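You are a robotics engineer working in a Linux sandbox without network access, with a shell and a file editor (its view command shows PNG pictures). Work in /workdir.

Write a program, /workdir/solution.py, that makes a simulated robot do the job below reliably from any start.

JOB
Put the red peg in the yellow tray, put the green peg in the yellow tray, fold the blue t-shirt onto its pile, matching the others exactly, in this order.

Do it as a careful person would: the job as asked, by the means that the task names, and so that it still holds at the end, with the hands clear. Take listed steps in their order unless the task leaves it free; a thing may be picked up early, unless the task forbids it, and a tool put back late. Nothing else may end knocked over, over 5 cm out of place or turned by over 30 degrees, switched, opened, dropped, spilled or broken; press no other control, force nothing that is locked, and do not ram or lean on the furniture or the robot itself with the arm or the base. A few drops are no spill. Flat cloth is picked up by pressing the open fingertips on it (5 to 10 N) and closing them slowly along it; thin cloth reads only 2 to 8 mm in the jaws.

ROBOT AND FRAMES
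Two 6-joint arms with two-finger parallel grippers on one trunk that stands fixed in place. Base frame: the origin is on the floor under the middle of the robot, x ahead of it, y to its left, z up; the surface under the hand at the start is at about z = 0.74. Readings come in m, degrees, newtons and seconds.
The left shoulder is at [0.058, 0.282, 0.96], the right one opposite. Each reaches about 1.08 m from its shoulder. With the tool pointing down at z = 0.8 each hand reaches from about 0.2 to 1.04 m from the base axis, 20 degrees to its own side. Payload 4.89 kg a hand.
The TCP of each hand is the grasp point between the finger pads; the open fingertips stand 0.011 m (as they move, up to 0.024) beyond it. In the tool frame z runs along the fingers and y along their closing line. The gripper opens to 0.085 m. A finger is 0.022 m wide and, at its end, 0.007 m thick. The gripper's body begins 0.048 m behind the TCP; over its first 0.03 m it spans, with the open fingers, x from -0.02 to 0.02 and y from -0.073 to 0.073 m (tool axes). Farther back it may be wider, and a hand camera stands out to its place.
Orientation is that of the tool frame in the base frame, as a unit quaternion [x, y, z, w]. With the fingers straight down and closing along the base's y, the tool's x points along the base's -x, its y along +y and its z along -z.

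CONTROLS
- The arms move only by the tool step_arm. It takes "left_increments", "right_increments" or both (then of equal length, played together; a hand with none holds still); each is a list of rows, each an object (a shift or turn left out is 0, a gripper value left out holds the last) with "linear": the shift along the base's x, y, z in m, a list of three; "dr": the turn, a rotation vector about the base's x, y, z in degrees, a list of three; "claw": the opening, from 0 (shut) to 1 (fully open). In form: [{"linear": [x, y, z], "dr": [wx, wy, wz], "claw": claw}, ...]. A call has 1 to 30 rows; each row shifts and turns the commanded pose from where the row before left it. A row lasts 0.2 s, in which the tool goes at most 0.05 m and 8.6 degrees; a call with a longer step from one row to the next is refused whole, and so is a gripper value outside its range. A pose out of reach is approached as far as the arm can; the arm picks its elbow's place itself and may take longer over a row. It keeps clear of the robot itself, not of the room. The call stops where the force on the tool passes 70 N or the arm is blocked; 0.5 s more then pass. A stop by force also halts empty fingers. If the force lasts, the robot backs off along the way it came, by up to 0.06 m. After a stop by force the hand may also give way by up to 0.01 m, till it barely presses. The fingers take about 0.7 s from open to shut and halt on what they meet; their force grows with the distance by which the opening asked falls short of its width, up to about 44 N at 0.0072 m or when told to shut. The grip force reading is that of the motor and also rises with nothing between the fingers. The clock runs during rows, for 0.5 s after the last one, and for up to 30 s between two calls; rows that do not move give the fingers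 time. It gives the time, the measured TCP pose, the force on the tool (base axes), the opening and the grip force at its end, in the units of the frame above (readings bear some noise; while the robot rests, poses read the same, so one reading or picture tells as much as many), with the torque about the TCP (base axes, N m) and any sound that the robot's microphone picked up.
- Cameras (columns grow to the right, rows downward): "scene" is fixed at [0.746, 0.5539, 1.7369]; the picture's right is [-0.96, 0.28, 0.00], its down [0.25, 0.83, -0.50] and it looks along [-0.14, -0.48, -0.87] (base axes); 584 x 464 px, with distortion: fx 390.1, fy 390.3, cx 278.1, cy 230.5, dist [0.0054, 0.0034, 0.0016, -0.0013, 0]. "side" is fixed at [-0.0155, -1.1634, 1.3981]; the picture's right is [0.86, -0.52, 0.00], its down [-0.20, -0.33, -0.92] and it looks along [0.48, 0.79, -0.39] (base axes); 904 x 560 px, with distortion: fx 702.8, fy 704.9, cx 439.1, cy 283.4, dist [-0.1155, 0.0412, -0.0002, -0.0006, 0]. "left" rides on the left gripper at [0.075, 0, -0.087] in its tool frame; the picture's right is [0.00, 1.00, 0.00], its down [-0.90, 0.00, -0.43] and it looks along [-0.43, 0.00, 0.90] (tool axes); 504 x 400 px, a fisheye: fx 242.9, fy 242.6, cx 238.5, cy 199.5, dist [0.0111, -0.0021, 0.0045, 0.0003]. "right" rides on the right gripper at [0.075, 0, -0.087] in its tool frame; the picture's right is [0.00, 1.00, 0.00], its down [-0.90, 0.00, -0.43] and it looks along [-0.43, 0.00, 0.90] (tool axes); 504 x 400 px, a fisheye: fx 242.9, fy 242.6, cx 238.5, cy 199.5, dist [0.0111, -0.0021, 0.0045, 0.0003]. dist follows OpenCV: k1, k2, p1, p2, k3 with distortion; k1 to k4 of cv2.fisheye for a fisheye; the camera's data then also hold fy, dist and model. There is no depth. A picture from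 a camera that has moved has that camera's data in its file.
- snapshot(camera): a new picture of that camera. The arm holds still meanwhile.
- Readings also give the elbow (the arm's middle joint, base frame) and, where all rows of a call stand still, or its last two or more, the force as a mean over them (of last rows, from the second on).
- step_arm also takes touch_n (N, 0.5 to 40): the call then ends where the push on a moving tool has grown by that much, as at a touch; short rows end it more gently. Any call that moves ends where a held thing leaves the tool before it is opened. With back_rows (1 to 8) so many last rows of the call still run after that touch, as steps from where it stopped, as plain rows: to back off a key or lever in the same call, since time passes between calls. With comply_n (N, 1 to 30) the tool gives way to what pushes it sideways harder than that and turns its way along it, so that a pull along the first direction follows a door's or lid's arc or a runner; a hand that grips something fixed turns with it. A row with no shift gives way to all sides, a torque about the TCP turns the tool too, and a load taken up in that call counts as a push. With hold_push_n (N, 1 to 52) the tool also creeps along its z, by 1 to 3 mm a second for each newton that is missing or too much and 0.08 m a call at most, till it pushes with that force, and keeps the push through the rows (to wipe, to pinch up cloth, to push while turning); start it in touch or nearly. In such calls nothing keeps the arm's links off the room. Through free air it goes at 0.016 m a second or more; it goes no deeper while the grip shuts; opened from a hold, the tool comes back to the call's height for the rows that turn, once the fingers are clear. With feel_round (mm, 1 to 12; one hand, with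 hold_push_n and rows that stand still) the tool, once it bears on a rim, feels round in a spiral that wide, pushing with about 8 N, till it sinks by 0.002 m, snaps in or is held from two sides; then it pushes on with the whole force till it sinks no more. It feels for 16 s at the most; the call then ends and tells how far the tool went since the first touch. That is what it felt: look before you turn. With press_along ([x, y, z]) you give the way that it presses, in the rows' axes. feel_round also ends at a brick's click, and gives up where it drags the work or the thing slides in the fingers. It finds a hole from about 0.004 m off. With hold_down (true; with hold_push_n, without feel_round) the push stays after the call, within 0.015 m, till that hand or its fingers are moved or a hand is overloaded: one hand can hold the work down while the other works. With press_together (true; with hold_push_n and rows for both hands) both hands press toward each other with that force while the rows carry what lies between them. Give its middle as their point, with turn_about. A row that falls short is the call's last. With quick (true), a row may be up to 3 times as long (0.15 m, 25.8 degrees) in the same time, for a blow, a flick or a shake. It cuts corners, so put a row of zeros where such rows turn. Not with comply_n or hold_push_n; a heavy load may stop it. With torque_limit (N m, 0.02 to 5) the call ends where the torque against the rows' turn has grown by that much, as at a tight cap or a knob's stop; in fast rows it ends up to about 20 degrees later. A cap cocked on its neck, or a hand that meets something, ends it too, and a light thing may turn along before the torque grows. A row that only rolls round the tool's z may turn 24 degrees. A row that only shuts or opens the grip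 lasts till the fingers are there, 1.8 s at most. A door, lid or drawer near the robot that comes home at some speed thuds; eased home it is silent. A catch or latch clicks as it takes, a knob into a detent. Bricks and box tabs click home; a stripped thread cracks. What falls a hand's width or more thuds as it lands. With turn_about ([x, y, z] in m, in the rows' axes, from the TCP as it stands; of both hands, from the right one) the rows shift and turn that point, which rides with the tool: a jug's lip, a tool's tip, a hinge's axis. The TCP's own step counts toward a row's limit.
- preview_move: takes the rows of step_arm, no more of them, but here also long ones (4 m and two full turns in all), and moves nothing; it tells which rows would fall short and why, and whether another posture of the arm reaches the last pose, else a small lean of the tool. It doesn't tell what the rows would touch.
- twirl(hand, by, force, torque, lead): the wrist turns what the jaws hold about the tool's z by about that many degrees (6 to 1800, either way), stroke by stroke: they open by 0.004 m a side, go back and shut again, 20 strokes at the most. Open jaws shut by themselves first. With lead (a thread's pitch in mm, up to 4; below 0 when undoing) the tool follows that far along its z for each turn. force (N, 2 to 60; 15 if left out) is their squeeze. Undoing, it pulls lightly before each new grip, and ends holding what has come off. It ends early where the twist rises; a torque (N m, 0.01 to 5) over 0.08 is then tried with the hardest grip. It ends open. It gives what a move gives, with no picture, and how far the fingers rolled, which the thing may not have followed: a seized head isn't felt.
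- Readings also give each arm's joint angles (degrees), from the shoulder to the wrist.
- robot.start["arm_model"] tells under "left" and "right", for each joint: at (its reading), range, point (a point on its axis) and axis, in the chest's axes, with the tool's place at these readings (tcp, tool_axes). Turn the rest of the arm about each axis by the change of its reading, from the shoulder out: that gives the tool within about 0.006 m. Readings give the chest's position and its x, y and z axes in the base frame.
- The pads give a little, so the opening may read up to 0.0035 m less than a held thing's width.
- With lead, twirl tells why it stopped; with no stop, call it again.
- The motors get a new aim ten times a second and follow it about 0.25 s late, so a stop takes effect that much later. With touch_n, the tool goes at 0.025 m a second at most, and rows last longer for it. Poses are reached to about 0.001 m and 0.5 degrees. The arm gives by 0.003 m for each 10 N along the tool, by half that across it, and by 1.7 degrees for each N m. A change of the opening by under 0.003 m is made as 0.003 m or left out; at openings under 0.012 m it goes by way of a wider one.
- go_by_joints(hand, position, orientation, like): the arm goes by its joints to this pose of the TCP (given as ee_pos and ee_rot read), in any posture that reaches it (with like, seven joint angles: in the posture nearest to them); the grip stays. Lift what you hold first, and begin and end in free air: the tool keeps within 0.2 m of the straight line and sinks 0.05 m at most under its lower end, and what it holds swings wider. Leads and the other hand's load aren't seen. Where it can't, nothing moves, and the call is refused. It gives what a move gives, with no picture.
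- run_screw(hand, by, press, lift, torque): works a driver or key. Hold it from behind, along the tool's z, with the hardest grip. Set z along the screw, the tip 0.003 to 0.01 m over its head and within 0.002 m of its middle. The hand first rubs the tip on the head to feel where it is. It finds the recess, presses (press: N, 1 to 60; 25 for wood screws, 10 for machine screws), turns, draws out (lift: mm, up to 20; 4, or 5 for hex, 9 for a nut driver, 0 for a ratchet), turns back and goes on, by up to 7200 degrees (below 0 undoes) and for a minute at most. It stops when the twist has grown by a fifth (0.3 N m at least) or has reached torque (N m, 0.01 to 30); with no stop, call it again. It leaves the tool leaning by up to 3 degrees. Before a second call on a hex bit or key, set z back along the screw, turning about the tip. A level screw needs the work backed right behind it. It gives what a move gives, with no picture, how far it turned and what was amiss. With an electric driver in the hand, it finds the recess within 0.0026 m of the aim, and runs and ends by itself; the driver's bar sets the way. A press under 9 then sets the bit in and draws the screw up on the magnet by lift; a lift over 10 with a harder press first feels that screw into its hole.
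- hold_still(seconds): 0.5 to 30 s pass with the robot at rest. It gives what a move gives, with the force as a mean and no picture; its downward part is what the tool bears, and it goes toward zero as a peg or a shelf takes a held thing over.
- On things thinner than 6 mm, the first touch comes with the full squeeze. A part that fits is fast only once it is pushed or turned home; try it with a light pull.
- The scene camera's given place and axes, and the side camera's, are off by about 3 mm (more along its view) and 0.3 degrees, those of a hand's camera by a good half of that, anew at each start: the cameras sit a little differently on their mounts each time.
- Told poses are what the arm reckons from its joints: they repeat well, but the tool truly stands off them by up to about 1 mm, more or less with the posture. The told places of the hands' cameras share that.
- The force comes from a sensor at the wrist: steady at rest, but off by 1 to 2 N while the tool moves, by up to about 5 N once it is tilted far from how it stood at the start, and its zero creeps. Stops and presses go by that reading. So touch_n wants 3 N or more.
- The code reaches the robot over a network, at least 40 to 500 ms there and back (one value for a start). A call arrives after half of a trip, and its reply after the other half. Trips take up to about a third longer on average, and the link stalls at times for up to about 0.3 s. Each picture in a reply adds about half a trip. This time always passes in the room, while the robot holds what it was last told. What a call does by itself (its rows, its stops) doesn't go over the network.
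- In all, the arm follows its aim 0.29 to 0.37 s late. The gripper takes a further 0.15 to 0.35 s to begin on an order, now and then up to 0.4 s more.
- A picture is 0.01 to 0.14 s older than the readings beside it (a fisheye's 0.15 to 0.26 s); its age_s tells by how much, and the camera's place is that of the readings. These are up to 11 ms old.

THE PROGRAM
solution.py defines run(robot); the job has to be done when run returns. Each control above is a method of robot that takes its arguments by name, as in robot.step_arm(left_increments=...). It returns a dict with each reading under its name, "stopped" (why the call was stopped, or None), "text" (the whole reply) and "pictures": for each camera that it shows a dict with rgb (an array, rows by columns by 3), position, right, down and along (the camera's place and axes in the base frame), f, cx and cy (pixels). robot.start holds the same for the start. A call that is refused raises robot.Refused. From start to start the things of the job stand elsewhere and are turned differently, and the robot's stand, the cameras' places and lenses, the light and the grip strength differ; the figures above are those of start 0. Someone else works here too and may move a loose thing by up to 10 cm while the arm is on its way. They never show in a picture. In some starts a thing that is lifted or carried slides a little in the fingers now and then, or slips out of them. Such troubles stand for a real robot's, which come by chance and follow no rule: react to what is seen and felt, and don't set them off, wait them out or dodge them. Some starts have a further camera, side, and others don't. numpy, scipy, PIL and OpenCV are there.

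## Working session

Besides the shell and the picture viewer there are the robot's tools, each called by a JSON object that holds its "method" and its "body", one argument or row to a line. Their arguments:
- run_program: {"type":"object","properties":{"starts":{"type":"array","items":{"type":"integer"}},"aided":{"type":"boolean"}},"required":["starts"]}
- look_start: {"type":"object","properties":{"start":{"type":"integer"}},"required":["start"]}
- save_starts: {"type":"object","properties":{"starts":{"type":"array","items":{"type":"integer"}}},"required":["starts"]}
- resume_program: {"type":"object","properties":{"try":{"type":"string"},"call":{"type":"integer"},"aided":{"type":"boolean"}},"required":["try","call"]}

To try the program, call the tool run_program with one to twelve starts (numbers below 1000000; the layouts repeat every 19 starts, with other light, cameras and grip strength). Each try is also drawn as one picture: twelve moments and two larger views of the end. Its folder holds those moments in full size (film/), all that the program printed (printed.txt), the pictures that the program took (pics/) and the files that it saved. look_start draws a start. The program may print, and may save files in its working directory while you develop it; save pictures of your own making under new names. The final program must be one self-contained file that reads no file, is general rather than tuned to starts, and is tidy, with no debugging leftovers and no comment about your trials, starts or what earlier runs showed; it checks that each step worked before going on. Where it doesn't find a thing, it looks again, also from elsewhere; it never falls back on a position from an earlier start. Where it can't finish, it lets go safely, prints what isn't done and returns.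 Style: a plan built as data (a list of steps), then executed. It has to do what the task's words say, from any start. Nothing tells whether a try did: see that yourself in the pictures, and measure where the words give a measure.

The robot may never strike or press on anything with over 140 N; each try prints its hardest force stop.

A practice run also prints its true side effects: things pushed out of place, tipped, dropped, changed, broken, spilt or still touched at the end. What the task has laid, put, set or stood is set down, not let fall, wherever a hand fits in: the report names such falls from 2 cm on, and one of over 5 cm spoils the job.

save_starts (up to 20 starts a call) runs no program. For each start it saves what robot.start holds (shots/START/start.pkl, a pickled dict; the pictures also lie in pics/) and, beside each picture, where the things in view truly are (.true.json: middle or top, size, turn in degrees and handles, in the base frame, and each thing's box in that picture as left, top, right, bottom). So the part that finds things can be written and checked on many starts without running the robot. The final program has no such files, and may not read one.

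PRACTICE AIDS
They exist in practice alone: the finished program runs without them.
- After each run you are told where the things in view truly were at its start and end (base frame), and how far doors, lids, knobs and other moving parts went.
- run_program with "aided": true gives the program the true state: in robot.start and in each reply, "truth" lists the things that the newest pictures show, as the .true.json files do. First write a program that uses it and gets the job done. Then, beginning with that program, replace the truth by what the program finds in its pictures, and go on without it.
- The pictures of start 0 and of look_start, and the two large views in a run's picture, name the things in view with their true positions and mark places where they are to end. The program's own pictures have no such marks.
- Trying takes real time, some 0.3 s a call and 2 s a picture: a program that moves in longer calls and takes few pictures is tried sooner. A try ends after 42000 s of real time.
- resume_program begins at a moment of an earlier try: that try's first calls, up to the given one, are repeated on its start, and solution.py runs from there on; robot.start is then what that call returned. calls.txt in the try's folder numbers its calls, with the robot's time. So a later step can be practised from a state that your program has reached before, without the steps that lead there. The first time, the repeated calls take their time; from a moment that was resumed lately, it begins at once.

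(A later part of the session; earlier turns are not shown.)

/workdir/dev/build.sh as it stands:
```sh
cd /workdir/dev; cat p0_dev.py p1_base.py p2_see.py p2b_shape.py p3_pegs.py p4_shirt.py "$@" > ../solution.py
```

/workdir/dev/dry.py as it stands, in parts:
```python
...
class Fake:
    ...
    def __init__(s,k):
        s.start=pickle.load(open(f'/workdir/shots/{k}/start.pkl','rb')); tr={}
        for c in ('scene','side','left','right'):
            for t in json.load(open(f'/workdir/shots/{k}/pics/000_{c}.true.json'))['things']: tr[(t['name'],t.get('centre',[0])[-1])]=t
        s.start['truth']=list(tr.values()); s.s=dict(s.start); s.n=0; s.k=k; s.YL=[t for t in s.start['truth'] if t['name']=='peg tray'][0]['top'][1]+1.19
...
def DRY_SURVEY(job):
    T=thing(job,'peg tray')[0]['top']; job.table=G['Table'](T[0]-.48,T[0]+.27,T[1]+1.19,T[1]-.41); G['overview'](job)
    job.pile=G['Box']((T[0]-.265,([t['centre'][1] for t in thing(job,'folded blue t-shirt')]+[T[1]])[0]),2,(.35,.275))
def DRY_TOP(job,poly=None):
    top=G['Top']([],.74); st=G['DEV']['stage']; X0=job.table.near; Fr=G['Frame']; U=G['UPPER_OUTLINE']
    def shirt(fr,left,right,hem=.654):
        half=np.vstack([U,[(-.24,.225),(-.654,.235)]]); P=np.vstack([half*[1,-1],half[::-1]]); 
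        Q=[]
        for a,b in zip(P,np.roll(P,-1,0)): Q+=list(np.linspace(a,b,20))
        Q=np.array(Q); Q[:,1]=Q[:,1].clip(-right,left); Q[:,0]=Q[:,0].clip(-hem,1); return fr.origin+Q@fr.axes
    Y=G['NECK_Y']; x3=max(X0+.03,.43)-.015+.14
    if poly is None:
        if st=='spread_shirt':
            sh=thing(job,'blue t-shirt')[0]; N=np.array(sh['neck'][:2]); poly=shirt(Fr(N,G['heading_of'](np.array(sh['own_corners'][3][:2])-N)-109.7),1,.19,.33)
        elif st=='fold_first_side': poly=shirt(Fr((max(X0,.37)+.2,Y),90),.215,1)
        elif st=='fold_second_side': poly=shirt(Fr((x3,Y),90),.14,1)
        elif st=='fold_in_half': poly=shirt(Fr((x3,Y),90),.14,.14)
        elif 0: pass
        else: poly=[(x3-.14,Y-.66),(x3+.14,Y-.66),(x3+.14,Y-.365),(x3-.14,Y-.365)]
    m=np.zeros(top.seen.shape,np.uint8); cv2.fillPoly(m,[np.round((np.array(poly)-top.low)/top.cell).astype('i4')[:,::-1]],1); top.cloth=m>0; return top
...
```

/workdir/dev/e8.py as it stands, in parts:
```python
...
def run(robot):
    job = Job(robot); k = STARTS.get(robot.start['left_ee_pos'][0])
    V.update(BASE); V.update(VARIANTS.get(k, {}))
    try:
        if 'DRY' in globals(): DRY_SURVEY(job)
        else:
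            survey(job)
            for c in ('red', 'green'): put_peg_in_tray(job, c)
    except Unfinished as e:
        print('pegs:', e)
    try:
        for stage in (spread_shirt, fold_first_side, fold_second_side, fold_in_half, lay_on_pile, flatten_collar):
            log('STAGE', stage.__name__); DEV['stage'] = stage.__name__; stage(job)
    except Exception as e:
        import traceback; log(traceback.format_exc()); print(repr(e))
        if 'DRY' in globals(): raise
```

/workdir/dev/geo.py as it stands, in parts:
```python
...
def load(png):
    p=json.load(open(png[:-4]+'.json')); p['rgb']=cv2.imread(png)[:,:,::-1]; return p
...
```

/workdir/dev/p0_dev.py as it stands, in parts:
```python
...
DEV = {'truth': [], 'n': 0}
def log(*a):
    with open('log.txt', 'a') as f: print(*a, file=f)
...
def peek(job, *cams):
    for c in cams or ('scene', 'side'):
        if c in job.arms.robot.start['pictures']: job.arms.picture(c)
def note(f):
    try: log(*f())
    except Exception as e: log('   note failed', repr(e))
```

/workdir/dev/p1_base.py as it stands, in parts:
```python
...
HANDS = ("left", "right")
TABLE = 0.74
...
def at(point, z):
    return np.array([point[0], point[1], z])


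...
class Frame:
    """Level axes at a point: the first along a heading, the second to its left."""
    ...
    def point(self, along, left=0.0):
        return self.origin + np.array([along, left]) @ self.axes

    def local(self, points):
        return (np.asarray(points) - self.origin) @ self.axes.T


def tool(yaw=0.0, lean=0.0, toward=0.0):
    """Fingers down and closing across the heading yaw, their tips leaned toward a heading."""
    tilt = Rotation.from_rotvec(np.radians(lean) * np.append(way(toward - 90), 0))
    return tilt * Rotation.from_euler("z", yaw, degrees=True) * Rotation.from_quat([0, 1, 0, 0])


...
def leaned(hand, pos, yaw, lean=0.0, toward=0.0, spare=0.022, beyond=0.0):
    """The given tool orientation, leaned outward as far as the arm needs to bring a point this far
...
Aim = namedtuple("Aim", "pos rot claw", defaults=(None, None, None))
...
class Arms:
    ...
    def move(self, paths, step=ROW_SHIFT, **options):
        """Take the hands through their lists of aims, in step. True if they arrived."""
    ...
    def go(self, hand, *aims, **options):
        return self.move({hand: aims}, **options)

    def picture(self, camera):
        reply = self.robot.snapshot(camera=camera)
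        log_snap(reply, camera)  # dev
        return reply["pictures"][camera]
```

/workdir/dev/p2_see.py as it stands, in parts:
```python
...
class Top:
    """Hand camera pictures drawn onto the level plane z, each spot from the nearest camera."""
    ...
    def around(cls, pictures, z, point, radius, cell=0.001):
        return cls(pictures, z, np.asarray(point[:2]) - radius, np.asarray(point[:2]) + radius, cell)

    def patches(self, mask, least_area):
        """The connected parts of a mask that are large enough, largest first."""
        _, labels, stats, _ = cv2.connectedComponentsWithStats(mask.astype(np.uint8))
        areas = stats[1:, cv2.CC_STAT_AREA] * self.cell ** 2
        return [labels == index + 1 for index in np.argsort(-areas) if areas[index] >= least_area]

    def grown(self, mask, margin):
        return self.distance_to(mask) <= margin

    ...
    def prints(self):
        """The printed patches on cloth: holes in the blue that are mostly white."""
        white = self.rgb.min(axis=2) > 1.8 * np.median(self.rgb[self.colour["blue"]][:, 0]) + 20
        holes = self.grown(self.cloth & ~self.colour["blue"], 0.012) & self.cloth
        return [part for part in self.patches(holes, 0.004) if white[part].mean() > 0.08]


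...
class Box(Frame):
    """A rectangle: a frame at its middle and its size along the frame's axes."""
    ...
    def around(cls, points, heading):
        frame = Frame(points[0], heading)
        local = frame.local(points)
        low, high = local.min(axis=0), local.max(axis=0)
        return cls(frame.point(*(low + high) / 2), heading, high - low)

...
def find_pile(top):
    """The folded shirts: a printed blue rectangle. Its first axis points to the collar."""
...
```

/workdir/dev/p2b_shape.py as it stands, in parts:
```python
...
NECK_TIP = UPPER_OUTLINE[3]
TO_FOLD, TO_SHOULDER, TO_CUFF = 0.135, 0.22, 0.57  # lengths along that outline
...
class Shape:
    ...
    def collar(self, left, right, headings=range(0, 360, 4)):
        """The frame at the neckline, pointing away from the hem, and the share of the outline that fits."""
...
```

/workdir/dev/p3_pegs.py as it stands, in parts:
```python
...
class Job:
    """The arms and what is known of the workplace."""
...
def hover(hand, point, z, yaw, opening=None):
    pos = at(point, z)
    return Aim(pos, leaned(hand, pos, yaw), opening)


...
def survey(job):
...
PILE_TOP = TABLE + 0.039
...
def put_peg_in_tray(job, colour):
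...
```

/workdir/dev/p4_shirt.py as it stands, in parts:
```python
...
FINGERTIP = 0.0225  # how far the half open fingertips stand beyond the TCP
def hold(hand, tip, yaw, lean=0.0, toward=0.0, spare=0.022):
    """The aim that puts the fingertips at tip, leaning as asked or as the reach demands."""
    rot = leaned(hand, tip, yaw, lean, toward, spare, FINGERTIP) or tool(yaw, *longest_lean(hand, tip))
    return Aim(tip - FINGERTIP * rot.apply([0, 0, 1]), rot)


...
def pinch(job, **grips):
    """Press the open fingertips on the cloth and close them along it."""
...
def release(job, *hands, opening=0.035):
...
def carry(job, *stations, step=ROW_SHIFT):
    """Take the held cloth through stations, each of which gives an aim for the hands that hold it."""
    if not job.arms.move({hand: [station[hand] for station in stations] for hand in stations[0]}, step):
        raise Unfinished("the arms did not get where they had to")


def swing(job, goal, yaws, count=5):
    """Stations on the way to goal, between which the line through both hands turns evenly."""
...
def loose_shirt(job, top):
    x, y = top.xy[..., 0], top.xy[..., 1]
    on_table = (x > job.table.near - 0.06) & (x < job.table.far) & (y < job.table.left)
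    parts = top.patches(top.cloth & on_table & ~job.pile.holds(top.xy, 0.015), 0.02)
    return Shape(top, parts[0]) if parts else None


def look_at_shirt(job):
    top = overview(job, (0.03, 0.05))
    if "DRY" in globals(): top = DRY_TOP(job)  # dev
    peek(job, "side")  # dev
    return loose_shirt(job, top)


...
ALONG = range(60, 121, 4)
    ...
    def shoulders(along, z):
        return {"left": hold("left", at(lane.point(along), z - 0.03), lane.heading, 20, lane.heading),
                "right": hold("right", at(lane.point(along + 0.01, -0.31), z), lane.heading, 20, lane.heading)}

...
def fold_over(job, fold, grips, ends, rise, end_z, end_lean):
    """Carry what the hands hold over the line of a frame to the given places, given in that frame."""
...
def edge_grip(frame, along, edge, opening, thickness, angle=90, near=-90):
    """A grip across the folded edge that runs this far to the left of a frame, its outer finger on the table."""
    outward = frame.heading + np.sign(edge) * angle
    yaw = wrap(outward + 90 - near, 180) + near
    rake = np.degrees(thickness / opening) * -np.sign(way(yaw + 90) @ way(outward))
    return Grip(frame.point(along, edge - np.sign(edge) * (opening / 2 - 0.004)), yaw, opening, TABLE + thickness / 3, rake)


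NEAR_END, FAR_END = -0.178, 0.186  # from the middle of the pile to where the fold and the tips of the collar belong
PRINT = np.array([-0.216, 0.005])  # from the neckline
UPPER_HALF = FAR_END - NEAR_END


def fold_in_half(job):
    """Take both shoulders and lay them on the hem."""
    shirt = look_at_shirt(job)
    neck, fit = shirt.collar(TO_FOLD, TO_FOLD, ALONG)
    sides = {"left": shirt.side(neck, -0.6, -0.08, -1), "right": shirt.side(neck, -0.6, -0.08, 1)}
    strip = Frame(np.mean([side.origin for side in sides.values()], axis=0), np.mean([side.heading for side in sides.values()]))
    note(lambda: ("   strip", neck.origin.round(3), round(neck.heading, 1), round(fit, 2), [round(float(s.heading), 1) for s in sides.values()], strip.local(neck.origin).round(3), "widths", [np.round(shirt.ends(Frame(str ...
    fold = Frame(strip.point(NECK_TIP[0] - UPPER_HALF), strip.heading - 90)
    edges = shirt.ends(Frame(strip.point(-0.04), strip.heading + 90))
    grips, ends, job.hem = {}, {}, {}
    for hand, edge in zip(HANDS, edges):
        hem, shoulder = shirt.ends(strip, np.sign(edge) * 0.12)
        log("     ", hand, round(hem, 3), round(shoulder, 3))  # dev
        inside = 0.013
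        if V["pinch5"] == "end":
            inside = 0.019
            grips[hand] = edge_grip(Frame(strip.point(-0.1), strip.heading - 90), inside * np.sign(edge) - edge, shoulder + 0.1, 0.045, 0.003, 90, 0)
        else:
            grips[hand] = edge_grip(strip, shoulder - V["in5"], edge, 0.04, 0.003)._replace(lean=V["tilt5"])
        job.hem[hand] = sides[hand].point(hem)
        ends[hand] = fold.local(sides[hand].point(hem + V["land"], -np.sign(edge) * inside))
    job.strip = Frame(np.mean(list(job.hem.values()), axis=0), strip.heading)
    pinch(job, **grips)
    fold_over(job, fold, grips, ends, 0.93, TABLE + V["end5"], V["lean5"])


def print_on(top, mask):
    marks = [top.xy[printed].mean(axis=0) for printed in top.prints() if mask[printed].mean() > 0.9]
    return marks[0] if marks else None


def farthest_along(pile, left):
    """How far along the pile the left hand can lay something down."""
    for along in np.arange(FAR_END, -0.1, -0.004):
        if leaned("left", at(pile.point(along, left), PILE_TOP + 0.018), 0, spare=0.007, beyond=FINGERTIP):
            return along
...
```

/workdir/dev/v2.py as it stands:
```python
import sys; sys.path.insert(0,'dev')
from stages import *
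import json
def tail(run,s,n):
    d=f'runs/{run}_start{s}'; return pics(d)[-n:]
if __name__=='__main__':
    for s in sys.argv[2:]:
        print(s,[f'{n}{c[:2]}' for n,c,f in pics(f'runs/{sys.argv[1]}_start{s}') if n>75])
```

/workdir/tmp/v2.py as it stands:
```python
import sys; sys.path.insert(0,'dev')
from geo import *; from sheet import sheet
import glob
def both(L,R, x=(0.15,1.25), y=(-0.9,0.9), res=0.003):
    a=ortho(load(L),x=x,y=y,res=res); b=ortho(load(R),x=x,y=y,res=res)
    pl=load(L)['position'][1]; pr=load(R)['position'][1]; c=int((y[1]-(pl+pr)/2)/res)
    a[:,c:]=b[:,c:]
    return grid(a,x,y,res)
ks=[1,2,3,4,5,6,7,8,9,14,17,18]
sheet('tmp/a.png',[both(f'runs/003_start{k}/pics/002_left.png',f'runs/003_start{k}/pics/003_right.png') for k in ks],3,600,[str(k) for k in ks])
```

View /workdir/runs/014_start14/film.png

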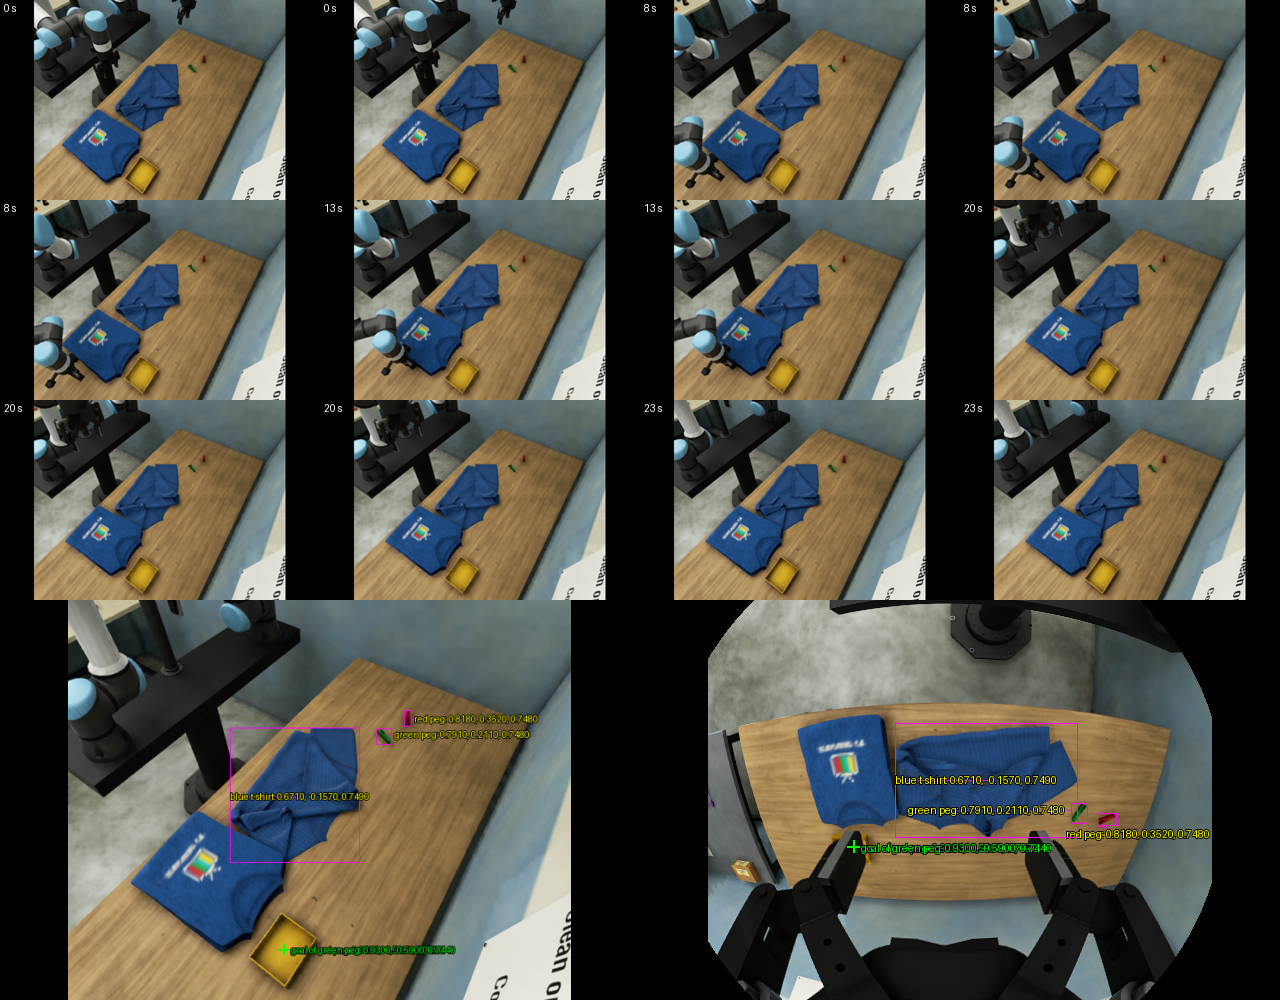

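```bash
cd /workdir
for s in 10 11 8 9 14; do echo "== $s"; grep -E '^   (heap|flat|one side|strip|bundle|held)|^      (left|right)' runs/013_start$s/log.txt | cut -c1-330; done; grep -v '^     T ' runs/013_start10/log.txt | sed -n '/STAGE spread/,/STAGE flatten/p' | cut -c1-175
```

```text
== 10
   heap [ 0.703 -0.05 ] -0.3 0.54
   flat [0.566 0.408] 95.2 0.92 side 88.9 [-0.666 -0.194] 0.299
   one side [0.565 0.41 ] 91.3 0.94 fold 88.8 [ 0.005 -0.121] sleeve [-0.145 -0.177] corner [-0.626 -0.069] 0.261
   strip [0.574 0.409] 90.6 0.93 [88.7, 90.0] [-0.     0.012] widths [[-0.148, 0.151], [-0.142, 0.142], [-0.141, 0.138], [-0.14, 0.139], [-0.134, 0.14]]
      left -0.656 -0.009
      right -0.659 -0.002
   bundle [0.595 0.028] -92.6 hem [array([0.268, 0.132]), array([ 0.286, -0.14 ])] lengths [[0.002, 0.276], [-0.001, 0.284], [-0.005, 0.287], [0.001, 0.302], [0.008, 0.292]] widths [[-0.147, 0.147], [-0.149, 0.147], [-0.142, 0.144]] print [ 0.133 -0.011]
   held {'left': array([0.24205103, 0.126     ]), 'right': array([ 0.26023431, -0.124     ])}
== 11
   heap [ 0.709 -0.1  ] -9.1 0.55
   flat [0.565 0.361] 84.6 0.93 side 85.5 [-0.649 -0.244] 0.287
   one side [0.553 0.414] 93.3 0.93 fold 87.7 [ 0.01  -0.101] sleeve [-0.129 -0.154] corner [-0.606 -0.065] 0.254
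   strip [0.563 0.412] 91.6 0.94 [89.0, 88.9] [-0.001  0.024] widths [[-0.144, 0.163], [-0.141, 0.146], [-0.138, 0.128], [-0.141, 0.14], [-0.139, 0.145]]
      left -0.647 -0.01
      right -0.654 -0.002
   bundle [0.592 0.032] -92.0 hem [array([0.257, 0.134]), array([ 0.282, -0.146])] lengths [[0.002, 0.276], [-0.001, 0.278], [-0.002, 0.28], [0.0, 0.283], [0.005, 0.284]] widths [[-0.146, 0.148], [-0.147, 0.147], [-0.149, 0.147]] print [ 0.133 -0.011]
   held {'left': array([0.23118639, 0.132     ]), 'right': array([ 0.25569064, -0.133     ])}
== 8
   heap [ 0.715 -0.138] -2.3 0.55
   flat [0.564 0.411] 94.3 0.93 side 90.0 [-0.662 -0.207] 0.3
   one side [0.553 0.411] 91.4 0.93 fold 90.0 [ 0.003 -0.121] sleeve [-0.149 -0.173] corner [-0.627 -0.071] 0.26
   strip [0.568 0.41 ] 90.4 0.95 [90.6, 90.8] [0.    0.006] widths [[-0.141, 0.143], [-0.138, 0.139], [-0.138, 0.138], [-0.139, 0.137], [-0.135, 0.142]]
      left -0.652 -0.009
      right -0.652 -0.003
   bundle [0.595 0.026] -92.2 hem [array([0.262, 0.133]), array([ 0.275, -0.14 ])] lengths [[0.003, 0.267], [0.0, 0.272], [-0.002, 0.274], [0.0, 0.28], [0.002, 0.279]] widths [[-0.143, 0.144], [-0.14, 0.144], [-0.144, 0.135]] print [ 0.13  -0.007]
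   held {'left': array([0.23632092, 0.121     ]), 'right': array([ 0.24869434, -0.126     ])}
== 9
   heap [ 0.708 -0.076] 2.6 0.54
   flat [0.569 0.403] 92.6 0.93 side 85.7 [-0.667 -0.19 ] 0.294
   one side [0.56  0.413] 91.7 0.94 fold 89.4 [ 0.005 -0.122] sleeve [-0.146 -0.177] corner [-0.626 -0.067] 0.262
   strip [0.575 0.411] 90.3 0.92 [88.8, 89.4] [-0.     0.009] widths [[-0.139, 0.147], [-0.139, 0.14], [-0.141, 0.136], [-0.136, 0.138], [-0.138, 0.144]]
      left -0.655 -0.006
      right -0.656 -0.002
   bundle [0.583 0.041] -91.5 hem [array([0.28 , 0.136]), array([ 0.29 , -0.137])] lengths [[0.004, 0.291], [0.003, 0.292], [-0.003, 0.294], [-0.001, 0.333], [0.003, 0.33]] widths [[-0.143, 0.144], [-0.152, 0.147], [-0.145, 0.144]] print [ 0.125 -0.004]
   held {'left': array([0.2541451, 0.124    ]), 'right': array([ 0.26387152, -0.126     ])}
== 14
   heap [ 0.82  -0.198] -0.3 0.51
   flat [0.652 0.399] 89.5 0.93 side 82.8 [-0.666 -0.19 ] 0.281
   one side [0.607 0.417] 92.8 0.94 fold 89.2 [ 0.008 -0.123] sleeve [-0.142 -0.175] corner [-0.619 -0.083] 0.264
   strip [0.614 0.414] 92.2 0.93 [89.9, 90.4] [-0.     0.008] widths [[-0.144, 0.145], [-0.139, 0.14], [-0.136, 0.138], [-0.138, 0.139], [-0.132, 0.139]]
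      left -0.653 -0.006
      right -0.66 -0.007
   bundle [0.636 0.027] -92.5 hem [array([0.255, 0.135]), array([ 0.284, -0.136])] lengths [[0.006, 0.275], [0.001, 0.28], [-0.002, 0.28], [-0.001, 0.291], [0.001, 0.292]] widths [[-0.146, 0.143], [-0.142, 0.141], [-0.139, 0.133]] print [ 0.137 -0.014]
   held {'left': array([0.2286905, 0.114    ]), 'right': array([ 0.25805372, -0.12      ])}
STAGE spread_shirt
63 [overview<look_at_shirt<spread_shirt] t=107.4 rows=2 wall=5 stop=None | l [0.599, 0.298, 1.33] Fz 0.2 w 0.0848 ff 0.0 | r [0.6, -0.279, 1.33] Fz -0.4 w 0.0853 ff 0.0
64 snap left
65 snap right
66 snap side
   heap [ 0.703 -0.05 ] -0.3 0.54
   pinch {'left': ([0.636, 0.165], 0, 0), 'right': ([0.667, -0.193], 0, 0)}
67 [pinch<spread_shirt] t=112.8 rows=12 wall=11 stop=None | l [0.636, 0.164, 0.804] Fz 0.0 w 0.0405 ff 0.1 | r [0.667, -0.193, 0.803] Fz -0.7 w 0.04 ff 0.0
68 [pinch<spread_shirt] t=119.5 rows=4 wall=253 stop=None | l [0.636, 0.164, 0.766] Fz 6.7 w 0.0048 ff 5.4 | r [0.668, -0.192, 0.767] Fz 8.3 w 0.0041 ff 28.8
69 [carry<spread_shirt] t=126.8 rows=28 wall=542 stop=None | l [0.868, 0.25, 0.992] Fz -0.2 w 0.0041 ff 3.2 | r [0.91, -0.057, 1.022] Fz 0.2 w 0.0041 ff 28.7
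70 [release<spread_shirt] t=128.8 rows=3 wall=76 stop=None | l [0.868, 0.25, 0.992] Fz -0.1 w 0.0041 ff 2.2 | r [0.88, -0.066, 1.089] Fz 0.1 w 0.04 ff 0.0
71 [spread_shirt] t=132.1 rows=8 wall=66 stop=None | l [0.868, 0.249, 0.992] Fz -0.5 w 0.0041 ff 2.9 | r [0.544, 0.056, 1.081] Fz -0.5 w 0.0853 ff 0.0
72 snap right
73 snap side
   pinch {'right': ([0.41, 0.225], 6, 0)}
74 [pinch<spread_shirt] t=135.0 rows=8 wall=51 stop=None | l [0.868, 0.25, 0.992] Fz -0.2 w 0.0041 ff 3.1 | r [0.411, 0.225, 0.803] Fz -0.6 w 0.0405 ff 0.0
75 [pinch<spread_shirt] t=141.7 rows=4 wall=238 stop=None | l [0.868, 0.249, 0.992] Fz -0.1 w 0.0041 ff 2.8 | r [0.412, 0.226, 0.767] Fz 7.9 w 0.0052 ff 6.9
76 [carry<hang_and_lay<spread_shirt] t=147.1 rows=21 wall=157 stop=None | l [0.955, 0.335, 1.326] Fz -0.9 w 0.0028 ff 28.6 | r [0.954, -0.208, 1.325] Fz 1.0 w 0.0048 ff 4.5
77 snap side
78 [carry<hang_and_lay<spread_shirt] t=152.5 rows=22 wall=148 stop=None | l [0.37, 0.335, 0.772] Fz 1.3 w 0.0028 ff 29.2 | r [0.371, -0.205, 0.772] Fz 0.1 w 0.0043 ff 3.8
79 [release<hang_and_lay<spread_shirt] t=154.3 rows=3 wall=44 stop=None | l [0.37, 0.335, 0.842] Fz -0.6 w 0.0349 ff 0.1 | r [0.371, -0.205, 0.841] Fz -0.5 w 0.0351 ff 0.1
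STAGE fold_first_side
80 [overview<look_at_shirt<fold_first_side] t=158.4 rows=12 wall=10 stop=None | l [0.6, 0.3, 1.33] Fz -0.7 w 0.0853 ff 0.1 | r [0.6, -0.28, 1.332] Fz -0.4 w 0.0853 ff 0.0
81 snap left
82 snap right
83 snap side
   flat [0.566 0.408] 95.2 0.92 side 88.9 [-0.666 -0.194] 0.299
   pinch {'left': ([0.721, 0.384], 92, 0), 'right': ([0.737, -0.214], 92, 0)}
84 [pinch<fold_first_side] t=162.3 rows=12 wall=8 stop=None | l [0.721, 0.384, 0.804] Fz 0.3 w 0.0405 ff 0.0 | r [0.738, -0.213, 0.805] Fz 0.4 w 0.0405 ff 0.2
85 [pinch<fold_first_side] t=169.2 rows=4 wall=243 stop=None | l [0.721, 0.384, 0.766] Fz 6.9 w 0.0048 ff 7.0 | r [0.738, -0.213, 0.767] Fz 6.3 w 0.0041 ff 6.8
86 [carry<hang_and_lay<fold_first_side] t=173.3 rows=15 wall=126 stop=None | l [0.97, 0.372, 1.281] Fz -0.8 w 0.0041 ff 4.7 | r [0.969, -0.221, 1.282] Fz 0.9 w 0.0041 ff 6.1
87 snap side
88 [carry<hang_and_lay<fold_first_side] t=178.5 rows=20 wall=158 stop=None | l [0.428, 0.372, 0.776] Fz 0.2 w 0.0041 ff 5.1 | r [0.427, -0.218, 0.776] Fz 1.4 w 0.0041 ff 6.2
89 [release<hang_and_lay<fold_first_side] t=180.5 rows=3 wall=42 stop=None | l [0.421, 0.372, 0.845] Fz -0.6 w 0.0351 ff 0.0 | r [0.421, -0.218, 0.846] Fz 0.2 w 0.0349 ff 0.1
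STAGE fold_second_side
90 [overview<look_at_shirt<fold_second_side] t=184.4 rows=11 wall=10 stop=None | l [0.602, 0.3, 1.331] Fz -0.3 w 0.0853 ff 0.1 | r [0.601, -0.279, 1.332] Fz -0.1 w 0.0853 ff 0
91 snap left
92 snap right
93 snap side
   one side [0.565 0.41 ] 91.3 0.94 fold 88.8 [ 0.005 -0.121] sleeve [-0.145 -0.177] corner [-0.626 -0.069] 0.261
   pinch {'left': ([0.898, 0.253], 89, 0), 'right': ([0.781, -0.226], 89, 0)}
94 [pinch<fold_second_side] t=189.5 rows=13 wall=12 stop=None | l [0.901, 0.253, 0.804] Fz 0.0 w 0.0405 ff 0.1 | r [0.782, -0.225, 0.804] Fz 0.2 w 0.0405 ff 0.1
95 [pinch<fold_second_side] t=196.2 rows=4 wall=240 stop=None | l [0.901, 0.253, 0.766] Fz 4.0 w 0.0041 ff 10.6 | r [0.783, -0.225, 0.767] Fz 6.1 w 0.0043 ff 6.5
96 [carry<fold_over<fold_second_side] t=200.0 rows=14 wall=132 stop=None | l [0.569, 0.26, 0.784] Fz 0.0 w 0.0036 ff 10.7 | r [0.666, -0.222, 0.783] Fz 0.7 w 0.0041 ff 6.3
97 snap side
98 [release<fold_over<fold_second_side] t=203.1 rows=3 wall=80 stop=None | l [0.56, 0.26, 0.852] Fz -0.4 w 0.0349 ff 0.0 | r [0.658, -0.223, 0.851] Fz 0.7 w 0.0351 ff 0.2
STAGE fold_in_half
99 [overview<look_at_shirt<fold_in_half] t=206.0 rows=11 wall=8 stop=None | l [0.603, 0.3, 1.332] Fz -0.5 w 0.0848 ff 0.1 | r [0.602, -0.279, 1.331] Fz -0.6 w 0.0853 ff 0.2
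100 snap left
101 snap right
102 snap side
   strip [0.574 0.409] 90.6 0.93 [88.7, 90.0] [-0.     0.012] widths [[-0.148, 0.151], [-0.142, 0.142], [-0.141, 0.138], [-0.14, 0.139], [-0.134, 0.14]]
      left -0.656 -0.009
      right -0.659 -0.002
   pinch {'left': ([0.715, 0.37], -91, 4), 'right': ([0.451, 0.38], -91, 4)}
103 [pinch<fold_in_half] t=211.3 rows=19 wall=12 stop=None | l [0.718, 0.37, 0.805] Fz 0.5 w 0.0405 ff 0.1 | r [0.45, 0.381, 0.805] Fz 1.1 w 0.0405 ff 0.1
104 [pinch<fold_in_half] t=214.7 rows=4 wall=108 stop=None | l [0.718, 0.37, 0.767] Fz 6.4 w 0.0056 ff 28.9 | r [0.452, 0.381, 0.768] Fz 5.4 w 0.0069 ff 16.0
105 [carry<fold_over<fold_in_half] t=220.5 rows=24 wall=235 stop=None | l [0.7, -0.223, 0.79] Fz 0.8 w 0.0052 ff 28.8 | r [0.457, -0.234, 0.79] Fz 1.2 w 0.0064 ff 15.5
106 snap side
107 [release<fold_over<fold_in_half] t=222.9 rows=3 wall=86 stop=None | l [0.68, -0.213, 0.859] Fz 0.0 w 0.0351 ff 0.1 | r [0.457, -0.249, 0.856] Fz -0.5 w 0.0356 ff 0.1
STAGE lay_on_pile
108 [overview<look_at_shirt<lay_on_pile] t=226.7 rows=15 wall=41 stop=None | l [0.602, 0.3, 1.331] Fz 0.0 w 0.0853 ff 0.0 | r [0.602, -0.279, 1.333] Fz -0.6 w 0.0853 ff 0.0
109 snap left
110 snap right
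111 snap side
   bundle [0.595 0.028] -92.6 hem [array([0.268, 0.132]), array([ 0.286, -0.14 ])] lengths [[0.002, 0.276], [-0.001, 0.284], [-0.005, 0.287], [0.001, 0.302], [0.008, 0.292]] w
   held {'left': array([0.24205103, 0.126     ]), 'right': array([ 0.26023431, -0.124     ])}
   pinch {'left': ([0.707, -0.219], -93, 14), 'right': ([0.463, -0.226], -93, 8)}
112 [pinch<lay_on_pile] t=231.8 rows=16 wall=29 stop=None | l [0.713, -0.214, 0.808] Fz 1.1 w 0.0504 ff 0.0 | r [0.462, -0.225, 0.806] Fz 1.3 w 0.05 ff 0.0
113 [pinch<lay_on_pile] t=236.4 rows=4 wall=312 stop=None | l [0.711, -0.215, 0.773] Fz 10.4 w 0.008 ff 25.5 | r [0.465, -0.224, 0.772] Fz 13.2 w 0.0099 ff 26.8
114 snap side
115 [carry<lay_on_pile] t=239.3 rows=9 wall=180 stop=None | l [0.716, -0.077, 1.105] Fz -0.6 w 0.008 ff 24.4 | r [0.47, -0.065, 1.125] Fz -1.9 w 0.0088 ff 22.2
116 [carry<lay_on_pile] t=243.3 rows=15 wall=186 stop=None | l [0.37, -0.31, 1.089] Fz -0.1 w 0.0076 ff 23.3 | r [0.378, -0.558, 1.108] Fz -1.7 w 0.0084 ff 21.3
117 snap scene
118 snap side
119 [carry<lay_on_pile] t=247.3 rows=14 wall=158 stop=None | l [0.62, -0.301, 0.823] Fz 1.2 w 0.0071 ff 23.6 | r [0.646, -0.548, 0.823] Fz 2.6 w 0.0084 ff 21.3
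120 snap scene
121 snap side
122 [release<lay_on_pile] t=250.4 rows=3 wall=112 stop=None | l [0.6, -0.284, 0.891] Fz -0.1 w 0.0452 ff 0.0 | r [0.638, -0.548, 0.891] Fz 1.3 w 0.0452 ff 0.0
STAGE flatten_collar
```

```bash
cd /workdir && cat dev/stages.py dev/kin.py; python3 dev/v2.py 013 10 11 8 9 14
```

```text
"""stages.py run starts... : top views after each shirt stage"""
import sys,glob,re,os; sys.path.insert(0,'/workdir/dev')
from geo import *; from sheet import sheet
def pics(d):
    out=[]
    for f in sorted(glob.glob(d+'/pics/*.png')):
        n,c=os.path.basename(f)[:-4].split('_'); out.append((int(n),c,f))
    return sorted(out)
def first_shirt_call(d):
    for l in open(d+'/log.txt'):
        m=re.match(r'(\d+) \[.*pinch',l)
        if m: return int(m.group(1))
def mosaic(fs,x,y,res,z=0.745):
    ps=[load(f) for f in fs]; ims=[ortho(p,z,x,y,res) for p in ps]
    if len(ps)==2:
        c=int((y[1]-(ps[0]['position'][1]+ps[1]['position'][1])/2)/res); ims[0][:,max(c,0):]=ims[1][:,max(c,0):]
    return grid(ims[0],x,y,res)
if __name__=='__main__':
    for k in sys.argv[2:]:
        d=f'runs/{sys.argv[1]}_start{k}'; n0=first_shirt_call(d); print(k,[f'{n}{c[:2]}' for n,c,f in pics(d) if n>=n0])
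def chain(hand, pos, rot):
    m = 1.0 if hand == 'left' else -1.0
    R = rot.as_matrix(); z = R[:, 2]; base = np.array([0.06, 0.42 * m, 0.96]); pos = np.asarray(pos, float)
    w = pos - 0.242 * z - base
    r = np.hypot(w[0], w[1])
    head = np.arctan2(w[1], w[0]) + m * np.arcsin(min(0.134 / r, 1))
    out = np.array([np.cos(head), np.sin(head), 0]); lat = np.array([-out[1], out[0], 0])
    a = np.cross(z, lat); a /= np.linalg.norm(a)
    v = w - 0.1 * a; d = np.hypot(v @ out, v[2]); use = d / 0.817
    el = np.arccos(np.clip((d * d - 0.425 ** 2 - 0.392 ** 2) / (2 * 0.425 * 0.392), -1, 1))
    sh = np.arctan2(v @ out, v[2]) - np.arctan2(0.392 * np.sin(el), 0.425 + 0.392 * np.cos(el))
    w1 = sh + el - np.arctan2(-a[2], a @ out)
    w2 = np.arccos(-m * z @ lat)
    w3 = -m * np.arctan2(R[:, 1] @ a, -R[:, 0] @ a)
    inn = -m * lat; E = base + 0.425 * (np.sin(sh) * out + np.cos(sh) * np.array([0, 0, 1.0])); V = base + v; W = base + w
    caps = [(base, base + 0.16 * inn, 0.062), (base + 0.138 * inn, E + 0.138 * inn, 0.052), (E + 0.15 * inn, E + 0.01 * inn, 0.06),
            (E + 0.007 * inn, V - 0.127 * inn, 0.042), (V - 0.15 * inn, V, 0.042), (V - 0.025 * a, W, 0.042), (W - 0.025 * z, pos - 0.09 * z, 0.045),
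            (pos - 0.09 * z, pos, 0.025), (pos - 0.1 * z, pos - 0.095 * z + 0.085 * R[:, 0], 0.025)]
    return np.degrees([-m * head, sh, el, w1, w2, w3]), use, caps
def joints(hand, pos, rot):
    return chain(hand, pos, rot)[:2]
def beads(caps):
    t = np.linspace(0, 1, 12)[:, None]
    return np.vstack([a + t * (b - a) for a, b, r in caps]), np.repeat([c[2] for c in caps], 12)
def clearance(L, R):
    p, r = beads(chain('left', *L)[2]); q, s = beads(chain('right', *R)[2])
    d = np.linalg.norm(p[:, None] - q[None], axis=2) - r[:, None] - s[None]
    i, j = np.unravel_index(d.argmin(), d.shape)
    return d.min(), (i // 12, j // 12), (p[:, 1] + r).max()
10 ['78le', '79ri', '81le', '82ri', '83si', '92ri', '93si', '99si', '104le', '105ri', '106si', '111si', '116le', '117ri', '118si', '124si', '127le', '128ri', '129si', '134si', '138le', '139ri', '140si', '144si', '147sc', '148si', '150sc', '151si', '154ri', '155si', '160ri', '161si', '165ri', '166si', '173ri', '174si']
11 ['79ri', '80si', '86si', '91le', '92ri', '93si', '99si', '104le', '105ri', '106si', '112si', '115le', '116ri', '117si', '122si', '126le', '127ri', '128si', '132si', '135sc', '136si', '138sc', '139si', '142ri', '143si', '150ri', '151si', '156ri', '157si', '166ri', '167si']
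8 ['79le', '80ri', '82le', '83ri', '84si', '93ri', '94si', '100si', '105le', '106ri', '107si', '112si', '117le', '118ri', '119si', '124si', '128le', '129ri', '130si', '135si', '139le', '140ri', '141si', '144si', '148sc', '149si', '151sc', '152si', '155ri', '156si', '161si', '164ri', '165si', '174ri', '175si']
9 ['78ri', '79si', '85si', '90le', '91ri', '92si', '98si', '103le', '104ri', '105si', '110si', '114le', '115ri', '116si', '121si', '124le', '125ri', '126si', '130si', '134sc', '135si', '137sc', '138si', '141ri', '142si', '147ri', '148si']
14 ['76le', '77ri', '80le', '81ri', '83ri', '91ri', '99le', '100ri', '102le', '103ri', '105le', '106ri', '107si', '115ri', '116si', '122si', '127le', '128ri', '129si', '134si', '139le', '140ri', '141si', '146si', '149le', '150ri', '151si', '156si', '160le', '161ri', '162si', '165si', '169sc', '170si', '172sc', '173si', '176ri', '177si', '184ri', '185si', '190ri', '191si']
```

```bash
cd /workdir && cp dev/p4_shirt.py dev/p4_shirt_013.txt && python3 - <<'EOF'
s=open('dev/p4_shirt.py').read()
head=s[:s.index('NEAR_END, FAR_END =')]
tail='''NEAR_END, FAR_END = -0.178, 0.186  # from the middle of the pile to where the fold and the tips of the collar belong
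PRINT = np.array([-0.216, 0.005])  # from the neckline
UPPER_HALF = FAR_END - NEAR_END
CURL = 0.047  # how far a fold ends past the middle between where cloth is pinched and where it is let go
OVERRUN = 0.02  # how far the shirt is drawn over the pile, to pull it straight


def fold_in_half(job):
    """Take both corners of the hem and lay them below the shoulders."""
    shirt = look_at_shirt(job)
    neck, fit = shirt.collar(TO_FOLD, TO_FOLD, ALONG)
    sides = {"left": shirt.side(neck, -0.6, -0.08, -1), "right": shirt.side(neck, -0.6, -0.08, 1)}
    strip = Frame(np.mean([side.origin for side in sides.values()], axis=0), np.mean([side.heading for side in sides.values()]))
    note(lambda: ("   strip", neck.origin.round(3), round(neck.heading, 1), round(fit, 2), [round(float(s.heading), 1) for s in sides.values()], strip.local(neck.origin).round(3), "widths", [np.round(shirt.ends(Frame(strip.point(u), strip.heading + 90)), 3).tolist() for u in (-0.035, -0.15, -0.3, -0.45, -0.6)]))  # dev
    job.toward = 1 if V["half"] == "hem" else -1
    crease = NECK_TIP[0] - UPPER_HALF
    fold = Frame(strip.point(crease), strip.heading - 90)
    grips, ends = {}, {}
    for hand, sign in zip(HANDS, (-1, 1)):
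        hem, shoulder = shirt.ends(strip, sign * 0.12)
        along = hem + 0.028 if job.toward > 0 else shoulder - 0.028
        edge = shirt.ends(Frame(strip.point(along), strip.heading + 90))[sign > 0]
        log("     ", hand, round(hem, 3), round(shoulder, 3), round(edge, 3))  # dev
        grips[hand] = edge_grip(strip, along, edge, 0.04, 0.003)
        ends[hand] = fold.local(sides[hand].point(2 * (crease - job.toward * CURL) - along, -sign * 0.013))
    job.fold = fold
    pinch(job, **grips)
    fold_over(job, fold, grips, ends, 0.93, TABLE + 0.026, 25)


def print_on(top, mask):
    marks = [top.xy[printed].mean(axis=0) for printed in top.prints() if mask[printed].mean() > 0.9]
    return marks[0] if marks else None


def push_pile(job, by):
    """Slide the pile this far to the left with the open fingertips of the right hand."""
    pile, sign = job.pile, np.sign(by)
    rot = tool(pile.heading - sign * 90, 35, pile.heading + sign * 90)
    side = pile.point(0, -sign * (pile.size[1] / 2 + 0.009))

    def aim(ahead, height, opening=None):
        return Aim(at(side + [0, ahead], TABLE + 0.0105 + height) - 0.011 * rot.apply([0, 0, 1]), rot, opening)

    job.arms.go("right", aim(-sign * 0.04, 0.16, 1.0), aim(-sign * 0.03, 0.02))
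    job.arms.go("right", aim(-sign * 0.025, 0), aim(by, 0), aim(by - sign * 0.03, 0.003), step=0.02)
    job.arms.go("right", aim(by - sign * 0.06, 0.14))
    job.pile = Box(pile.origin + [0, by], pile.heading, pile.size)


def bring_pile_near(job):
    """Slide the pile to the left if the left hand does not reach over its far end."""
    job.home = job.pile.origin
    for by in np.arange(0, 0.3, 0.02):
        tip = at(job.pile.point(FAR_END + OVERRUN, 0.12) + [0, by], PILE_TOP + UPPER_HALF)
        rot = leaned("left", tip, 90, beyond=FINGERTIP)
        if rot and -rot.apply([0, 0, 1])[2] > np.cos(np.radians(V["most"])):
            break
    log("   push", by)  # dev
    if by > 0:
        push_pile(job, by)


def put_pile_back(job):
    by = (job.home - job.pile.origin)[1]
    if abs(by) > 0.012:
        push_pile(job, by)
        look_at_pile(job)  # dev


def lay_on_pile(job):
    """Pinch both ends of the fold, let the shirt hang from it and lay it on the pile, collar first."""
    look_at_shirt(job)
    if "DRY" not in globals(): job.pile = find_pile(Top(job.pictures, PILE_TOP - 0.012)) or job.pile  # dev
    pile, toward = job.pile, job.toward
    shirt = loose_shirt(job, DRY_TOP(job) if "DRY" in globals() else Top(job.pictures, TABLE + 0.012))
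    line = shirt.side(Frame(job.fold.point(0, toward * 0.12), job.fold.heading), -0.11, 0.11, -toward)
    near, far = shirt.ends(line, toward * 0.035)
    fold = Frame(line.point((near + far) / 2), line.heading)
    bundle = Frame(fold.origin, fold.heading + toward * 90)
    upper = UPPER_HALF
    if "DRY" not in globals():
        if toward > 0:
            upper = np.mean([max(shirt.ends(bundle, sign * s)[1] for s in np.arange(0.04, 0.1, 0.004)) for sign in (-1, 1)])
        else:
            upper = bundle.local(print_on(Top(job.pictures, TABLE + 0.025), shirt.top.grown(shirt.mask, 0.02)))[0] - PRINT[0] + NECK_TIP[0]
    note(lambda: ("   bundle", bundle.origin.round(3), round(bundle.heading, 1), "pile", pile, "upper", round(upper, 3), "lengths", [np.round(shirt.ends(bundle, s), 3).tolist() for s in (0.12, 0.071, 0, -0.071, -0.12)], "widths", [np.round(shirt.ends(Frame(bundle.point(u), bundle.heading + 90)), 3).tolist() for u in (0.03, 0.15, 0.25)]))  # dev
    if V["pinch6"] == "end":
        half, inside = (far - near) / 2 - 0.022, 0.04
        grips = {hand: edge_grip(Frame(bundle.origin, bundle.heading + 90), -toward * sign * half, 1e-6, 0.045, 0.008)
                 for hand, sign in zip(HANDS, (1, -1))}
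    else:
        half, inside = (far - near) / 2 - 0.0185, 0.024
        grips = {hand: edge_grip(bundle, inside, -toward * sign * (far - near) / 2, 0.045, 0.008) for hand, sign in zip(HANDS, (1, -1))}
    pinch(job, **grips)
    peek(job, "side")  # dev
    yaws = {hand: (grip.yaw, grip.yaw + pile.heading + 90 - fold.heading) for hand, grip in grips.items()}
    drop = upper - inside
    end = (NEAR_END + FAR_END - upper) / 2 + inside
    start = end + drop + OVERRUN

    def lifted(back, height):
        return {hand: hold(hand, at(fold.point(sign * half, toward * back), TABLE + height), yaws[hand][0])
                for hand, sign in zip(HANDS, (1, -1))}

    def station(along, height, share=0.0):
        leans = {"left": (V["lean6"][0] * share, V["lean6"][1]), "right": (V["lean6"][2] * share, 0)}
        return {hand: hold(hand, at(pile.point(along, sign * half), PILE_TOP + height), yaws[hand][1], *leans[hand], 0.01)
                for hand, sign in zip(HANDS, (1, -1))}

    carry(job, lifted(0.04, 0.17), lifted(0.05, drop + 0.1))
    peek(job, "side")  # dev
    carry(job, *swing(job, station(start - 0.04, drop + 0.045), yaws), station(start, drop + 0.02))
    peek(job)  # dev
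    carry(job, station(start - 0.015, drop - 0.005), station((start + end) / 2 - 0.02, drop / 2 + 0.01, 0.7),
          station(end + 0.04, 0.045, 1), station(end, V["end6"], 1), step=0.035)
    peek(job)  # dev
    release(job, *HANDS, opening=0.04)
    look_at_pile(job)


def look_at_pile(job):
    pile = job.pile
    job.arms.move({"left": [Aim(at((0.55, 0.2), 1.15), tool(), 1.0)],
                   "right": [hover("right", pile.point(0.05), 1.14, pile.heading, 1.0)]})
    top = Top.around([job.arms.picture("right")], PILE_TOP + 0.012, pile.origin, 0.36, 0.0015)
    peek(job)  # dev
    note(lambda: ("   on pile", pile, *(f(pile.local(top.xy[top.patches(top.cloth, 0.02)[0]]), axis=0).round(3) for f in (np.min, np.max)), "neck", pile.local(print_on(top, top.cloth) - PRINT @ pile.axes).round(3)))  # dev

'''
open('dev/p4_shirt.py','w').write(head+tail)
import pickle
T={}
for k in range(19):
    try: T[pickle.load(open(f'shots/{k}/start.pkl','rb'))['left_ee_pos'][0]]=k
    except Exception as e: print(k,e)
print(T)
open('dev/e10.py','w').write('''
V = {}
BASE = dict(half='hem', pinch6='end', most=56, lean6=(35, -45, 35), end6=0.026)
VARIANTS = {0: {}, 1: dict(lean6=(25, -90, 0), end6=0.02), 16: {}, 4: dict(pinch6='side', lean6=(50, -30, 55), end6=0.03),
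            10: dict(half='collar', pinch6='side', lean6=(25, -90, 0), end6=0.018, most=80), 17: dict(half='collar', most=80)}
STARTS = %r
def run(robot):
    job = Job(robot); k = STARTS.get(robot.start['left_ee_pos'][0])
    V.update(BASE); V.update(VARIANTS.get(k, {}))
    try:
        if 'DRY' in globals(): DRY_SURVEY(job)
        else:
            survey(job)
            for c in ('red', 'green'): put_peg_in_tray(job, c)
    except Unfinished as e:
        print('pegs:', e)
    try:
        for stage in (spread_shirt, fold_first_side, fold_second_side, fold_in_half, bring_pile_near, lay_on_pile, put_pile_back):
            log('STAGE', stage.__name__); DEV['stage'] = stage.__name__; stage(job)
    except Exception as e:
        import traceback; log(traceback.format_exc()); print(repr(e))
        if 'DRY' in globals(): raise
''' % T)
d=open('dev/dry.py').read()
d=d.replace("        elif 0: pass\n","        elif job.toward>0: poly=[(x3-.14,Y+.02),(x3+.14,Y+.02),(x3+.14,Y-.343),(x3-.14,Y-.343)]\n").replace("(x3+.14,Y-.365),(x3-.14,Y-.365)","(x3+.14,Y-.343),(x3-.14,Y-.343)")
open('dev/dry.py','w').write(d)
EOF
sh dev/build.sh e10.py; rm -f tmp/log.txt; python3 dev/dry.py 0 1 16 4 10 17; grep -E 'push|STAGE lay' -A0 tmp/log.txt | grep '   push'; grep '   pinch' tmp/log.txt | sed -n '5,6p'
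```

```text
{0.5833: 0, 0.5542: 1, 0.6604: 2, 0.6826: 3, 0.614: 4, 0.5296: 5, 0.5288: 6, 0.4187: 7, 0.6126: 8, 0.6709: 9, 0.5623: 10, 0.5207: 11, 0.6293: 12, 0.6236: 13, 0.6528: 14, 0.6049: 15, 0.6354: 16, 0.6657: 17, 0.5907: 18}
start 0
  call 48 fold_in_half release 805  clear 0.033 (3, 6)
  call 49 lay_on_pile overview 719  clear 0.038 (5, 6)
  call 56 lay_on_pile carry 943  clear 0.035 (5, 6)
  call 61 lay_on_pile carry 947  right use 0.83 [ -78.   -8.   67.   89.   56. -167.] [ -23.   22.  168.  177.   90. -115.] clear 0.023 (8, 0)
  call 64 lay_on_pile release 950  right use 0.16 [ -84.  -39.  162.  127.   55. -175.] [ -78.   -3.  168.  173.   56. -167.] clear 0.004 (6, 1)
  t 106.8
start 1
  call 48 fold_in_half release 805  clear 0.033 (3, 6)
  call 49 lay_on_pile overview 719  clear 0.038 (5, 6)
  call 56 lay_on_pile carry 943  clear 0.035 (5, 6)
  t 105.4
start 16
  call 48 fold_in_half release 805  clear 0.033 (3, 6)
  call 59 lay_on_pile carry 943  clear 0.035 (5, 6)
  call 61 lay_on_pile carry 945  clear 0.040 (5, 6)
  t 128.0
start 4
  call 48 fold_in_half release 805  clear 0.033 (3, 6)
  call 64 lay_on_pile carry 947  right use 0.94 [-68.   4.  40.  78.  40. -57.] [-18.  54. 167. 249.  90. -20.]
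  call 67 lay_on_pile release 950  right use 0.12 [-78.   9. 167. 199.  37. -72.] [-68.  55. 175. 249.  40. -57.]
  call 68 lay_on_pile look_at_pile 951  right use 0.79 [-66. -14.  75.  89.  45. -57.] [-11.  13. 167. 189.  90. -13.]
  t 127.4
start 10
  call 46 fold_in_half carry 803  clear 0.039 (5, 6)
  t 106.4
start 17
  call 46 fold_in_half carry 803  clear 0.039 (5, 6)
  call 53 lay_on_pile pinch 927  clear 0.036 (5, 6)
  call 54 lay_on_pile pinch 927  clear 0.036 (5, 6)
  call 56 lay_on_pile carry 943  clear 0.038 (5, 6)
  call 61 lay_on_pile carry 947  right use 0.83 [ -78.   -8.   67.   89.   56. -167.] [ -23.   22.  168.  177.   90. -115.] clear 0.023 (8, 0)
  call 64 lay_on_pile release 950  right use 0.16 [ -84.  -39.  162.  126.   55. -175.] [ -78.   -3.  168.  173.   56. -167.] clear 0.004 (6, 1)
  t 106.2
   push 0.0
   push 0.0
   push 0.16
   push 0.12
   push 0.0
   push 0.0
   pinch {'left': ([0.68, -0.218], -90, 4), 'right': ([0.43, -0.218], -90, 4)}
   pinch {'left': ([0.674, 0.086], 0, 12), 'right': ([0.436, 0.086], 0, 12)}
```

```bash
cd /workdir && python3 - <<'EOF'
s=open('dev/e10.py').read()
a=s.index('BASE ='); b=s.index('STARTS =')
s=s[:a]+'''BASE = dict(half='hem', pinch6='end', most=56, lean6=(35, -45, 35), end6=0.026)
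VARIANTS = {0: dict(lean6=(30, -50, 16), end6=0.024), 1: dict(lean6=(25, -90, 0), end6=0.02), 16: {}, 4: dict(pinch6='side', lean6=(50, -20, 38), end6=0.028),
            10: dict(half='collar', pinch6='side', lean6=(25, -90, 0), end6=0.018, most=80), 17: dict(half='collar', most=80, lean6=(30, -50, 16), end6=0.024)}
'''+s[b:]
open('dev/e10.py','w').write(s)
EOF
sh dev/build.sh e10.py; rm -f tmp/log.txt; python3 dev/dry.py 0 1 16 4 10 17 | grep -v '(5, 6)\|(3, 6)'
```

```text
start 0
  call 61 lay_on_pile carry 947  clear 0.033 (6, 0)
  call 64 lay_on_pile release 950  clear 0.033 (6, 0)
  t 106.8
start 1
  t 105.4
start 16
  t 128.0
start 4
  call 64 lay_on_pile carry 947  clear 0.026 (6, 0)
  call 67 lay_on_pile release 950  right use 0.17 [-60. -12. 161. 170.  58. -55.] [-55.  17. 163. 202.  60. -50.] clear 0.026 (6, 0)
  t 127.4
start 10
  t 106.4
start 17
  call 61 lay_on_pile carry 947  clear 0.034 (6, 0)
  call 64 lay_on_pile release 950  clear 0.034 (6, 0)
  t 106.2
```

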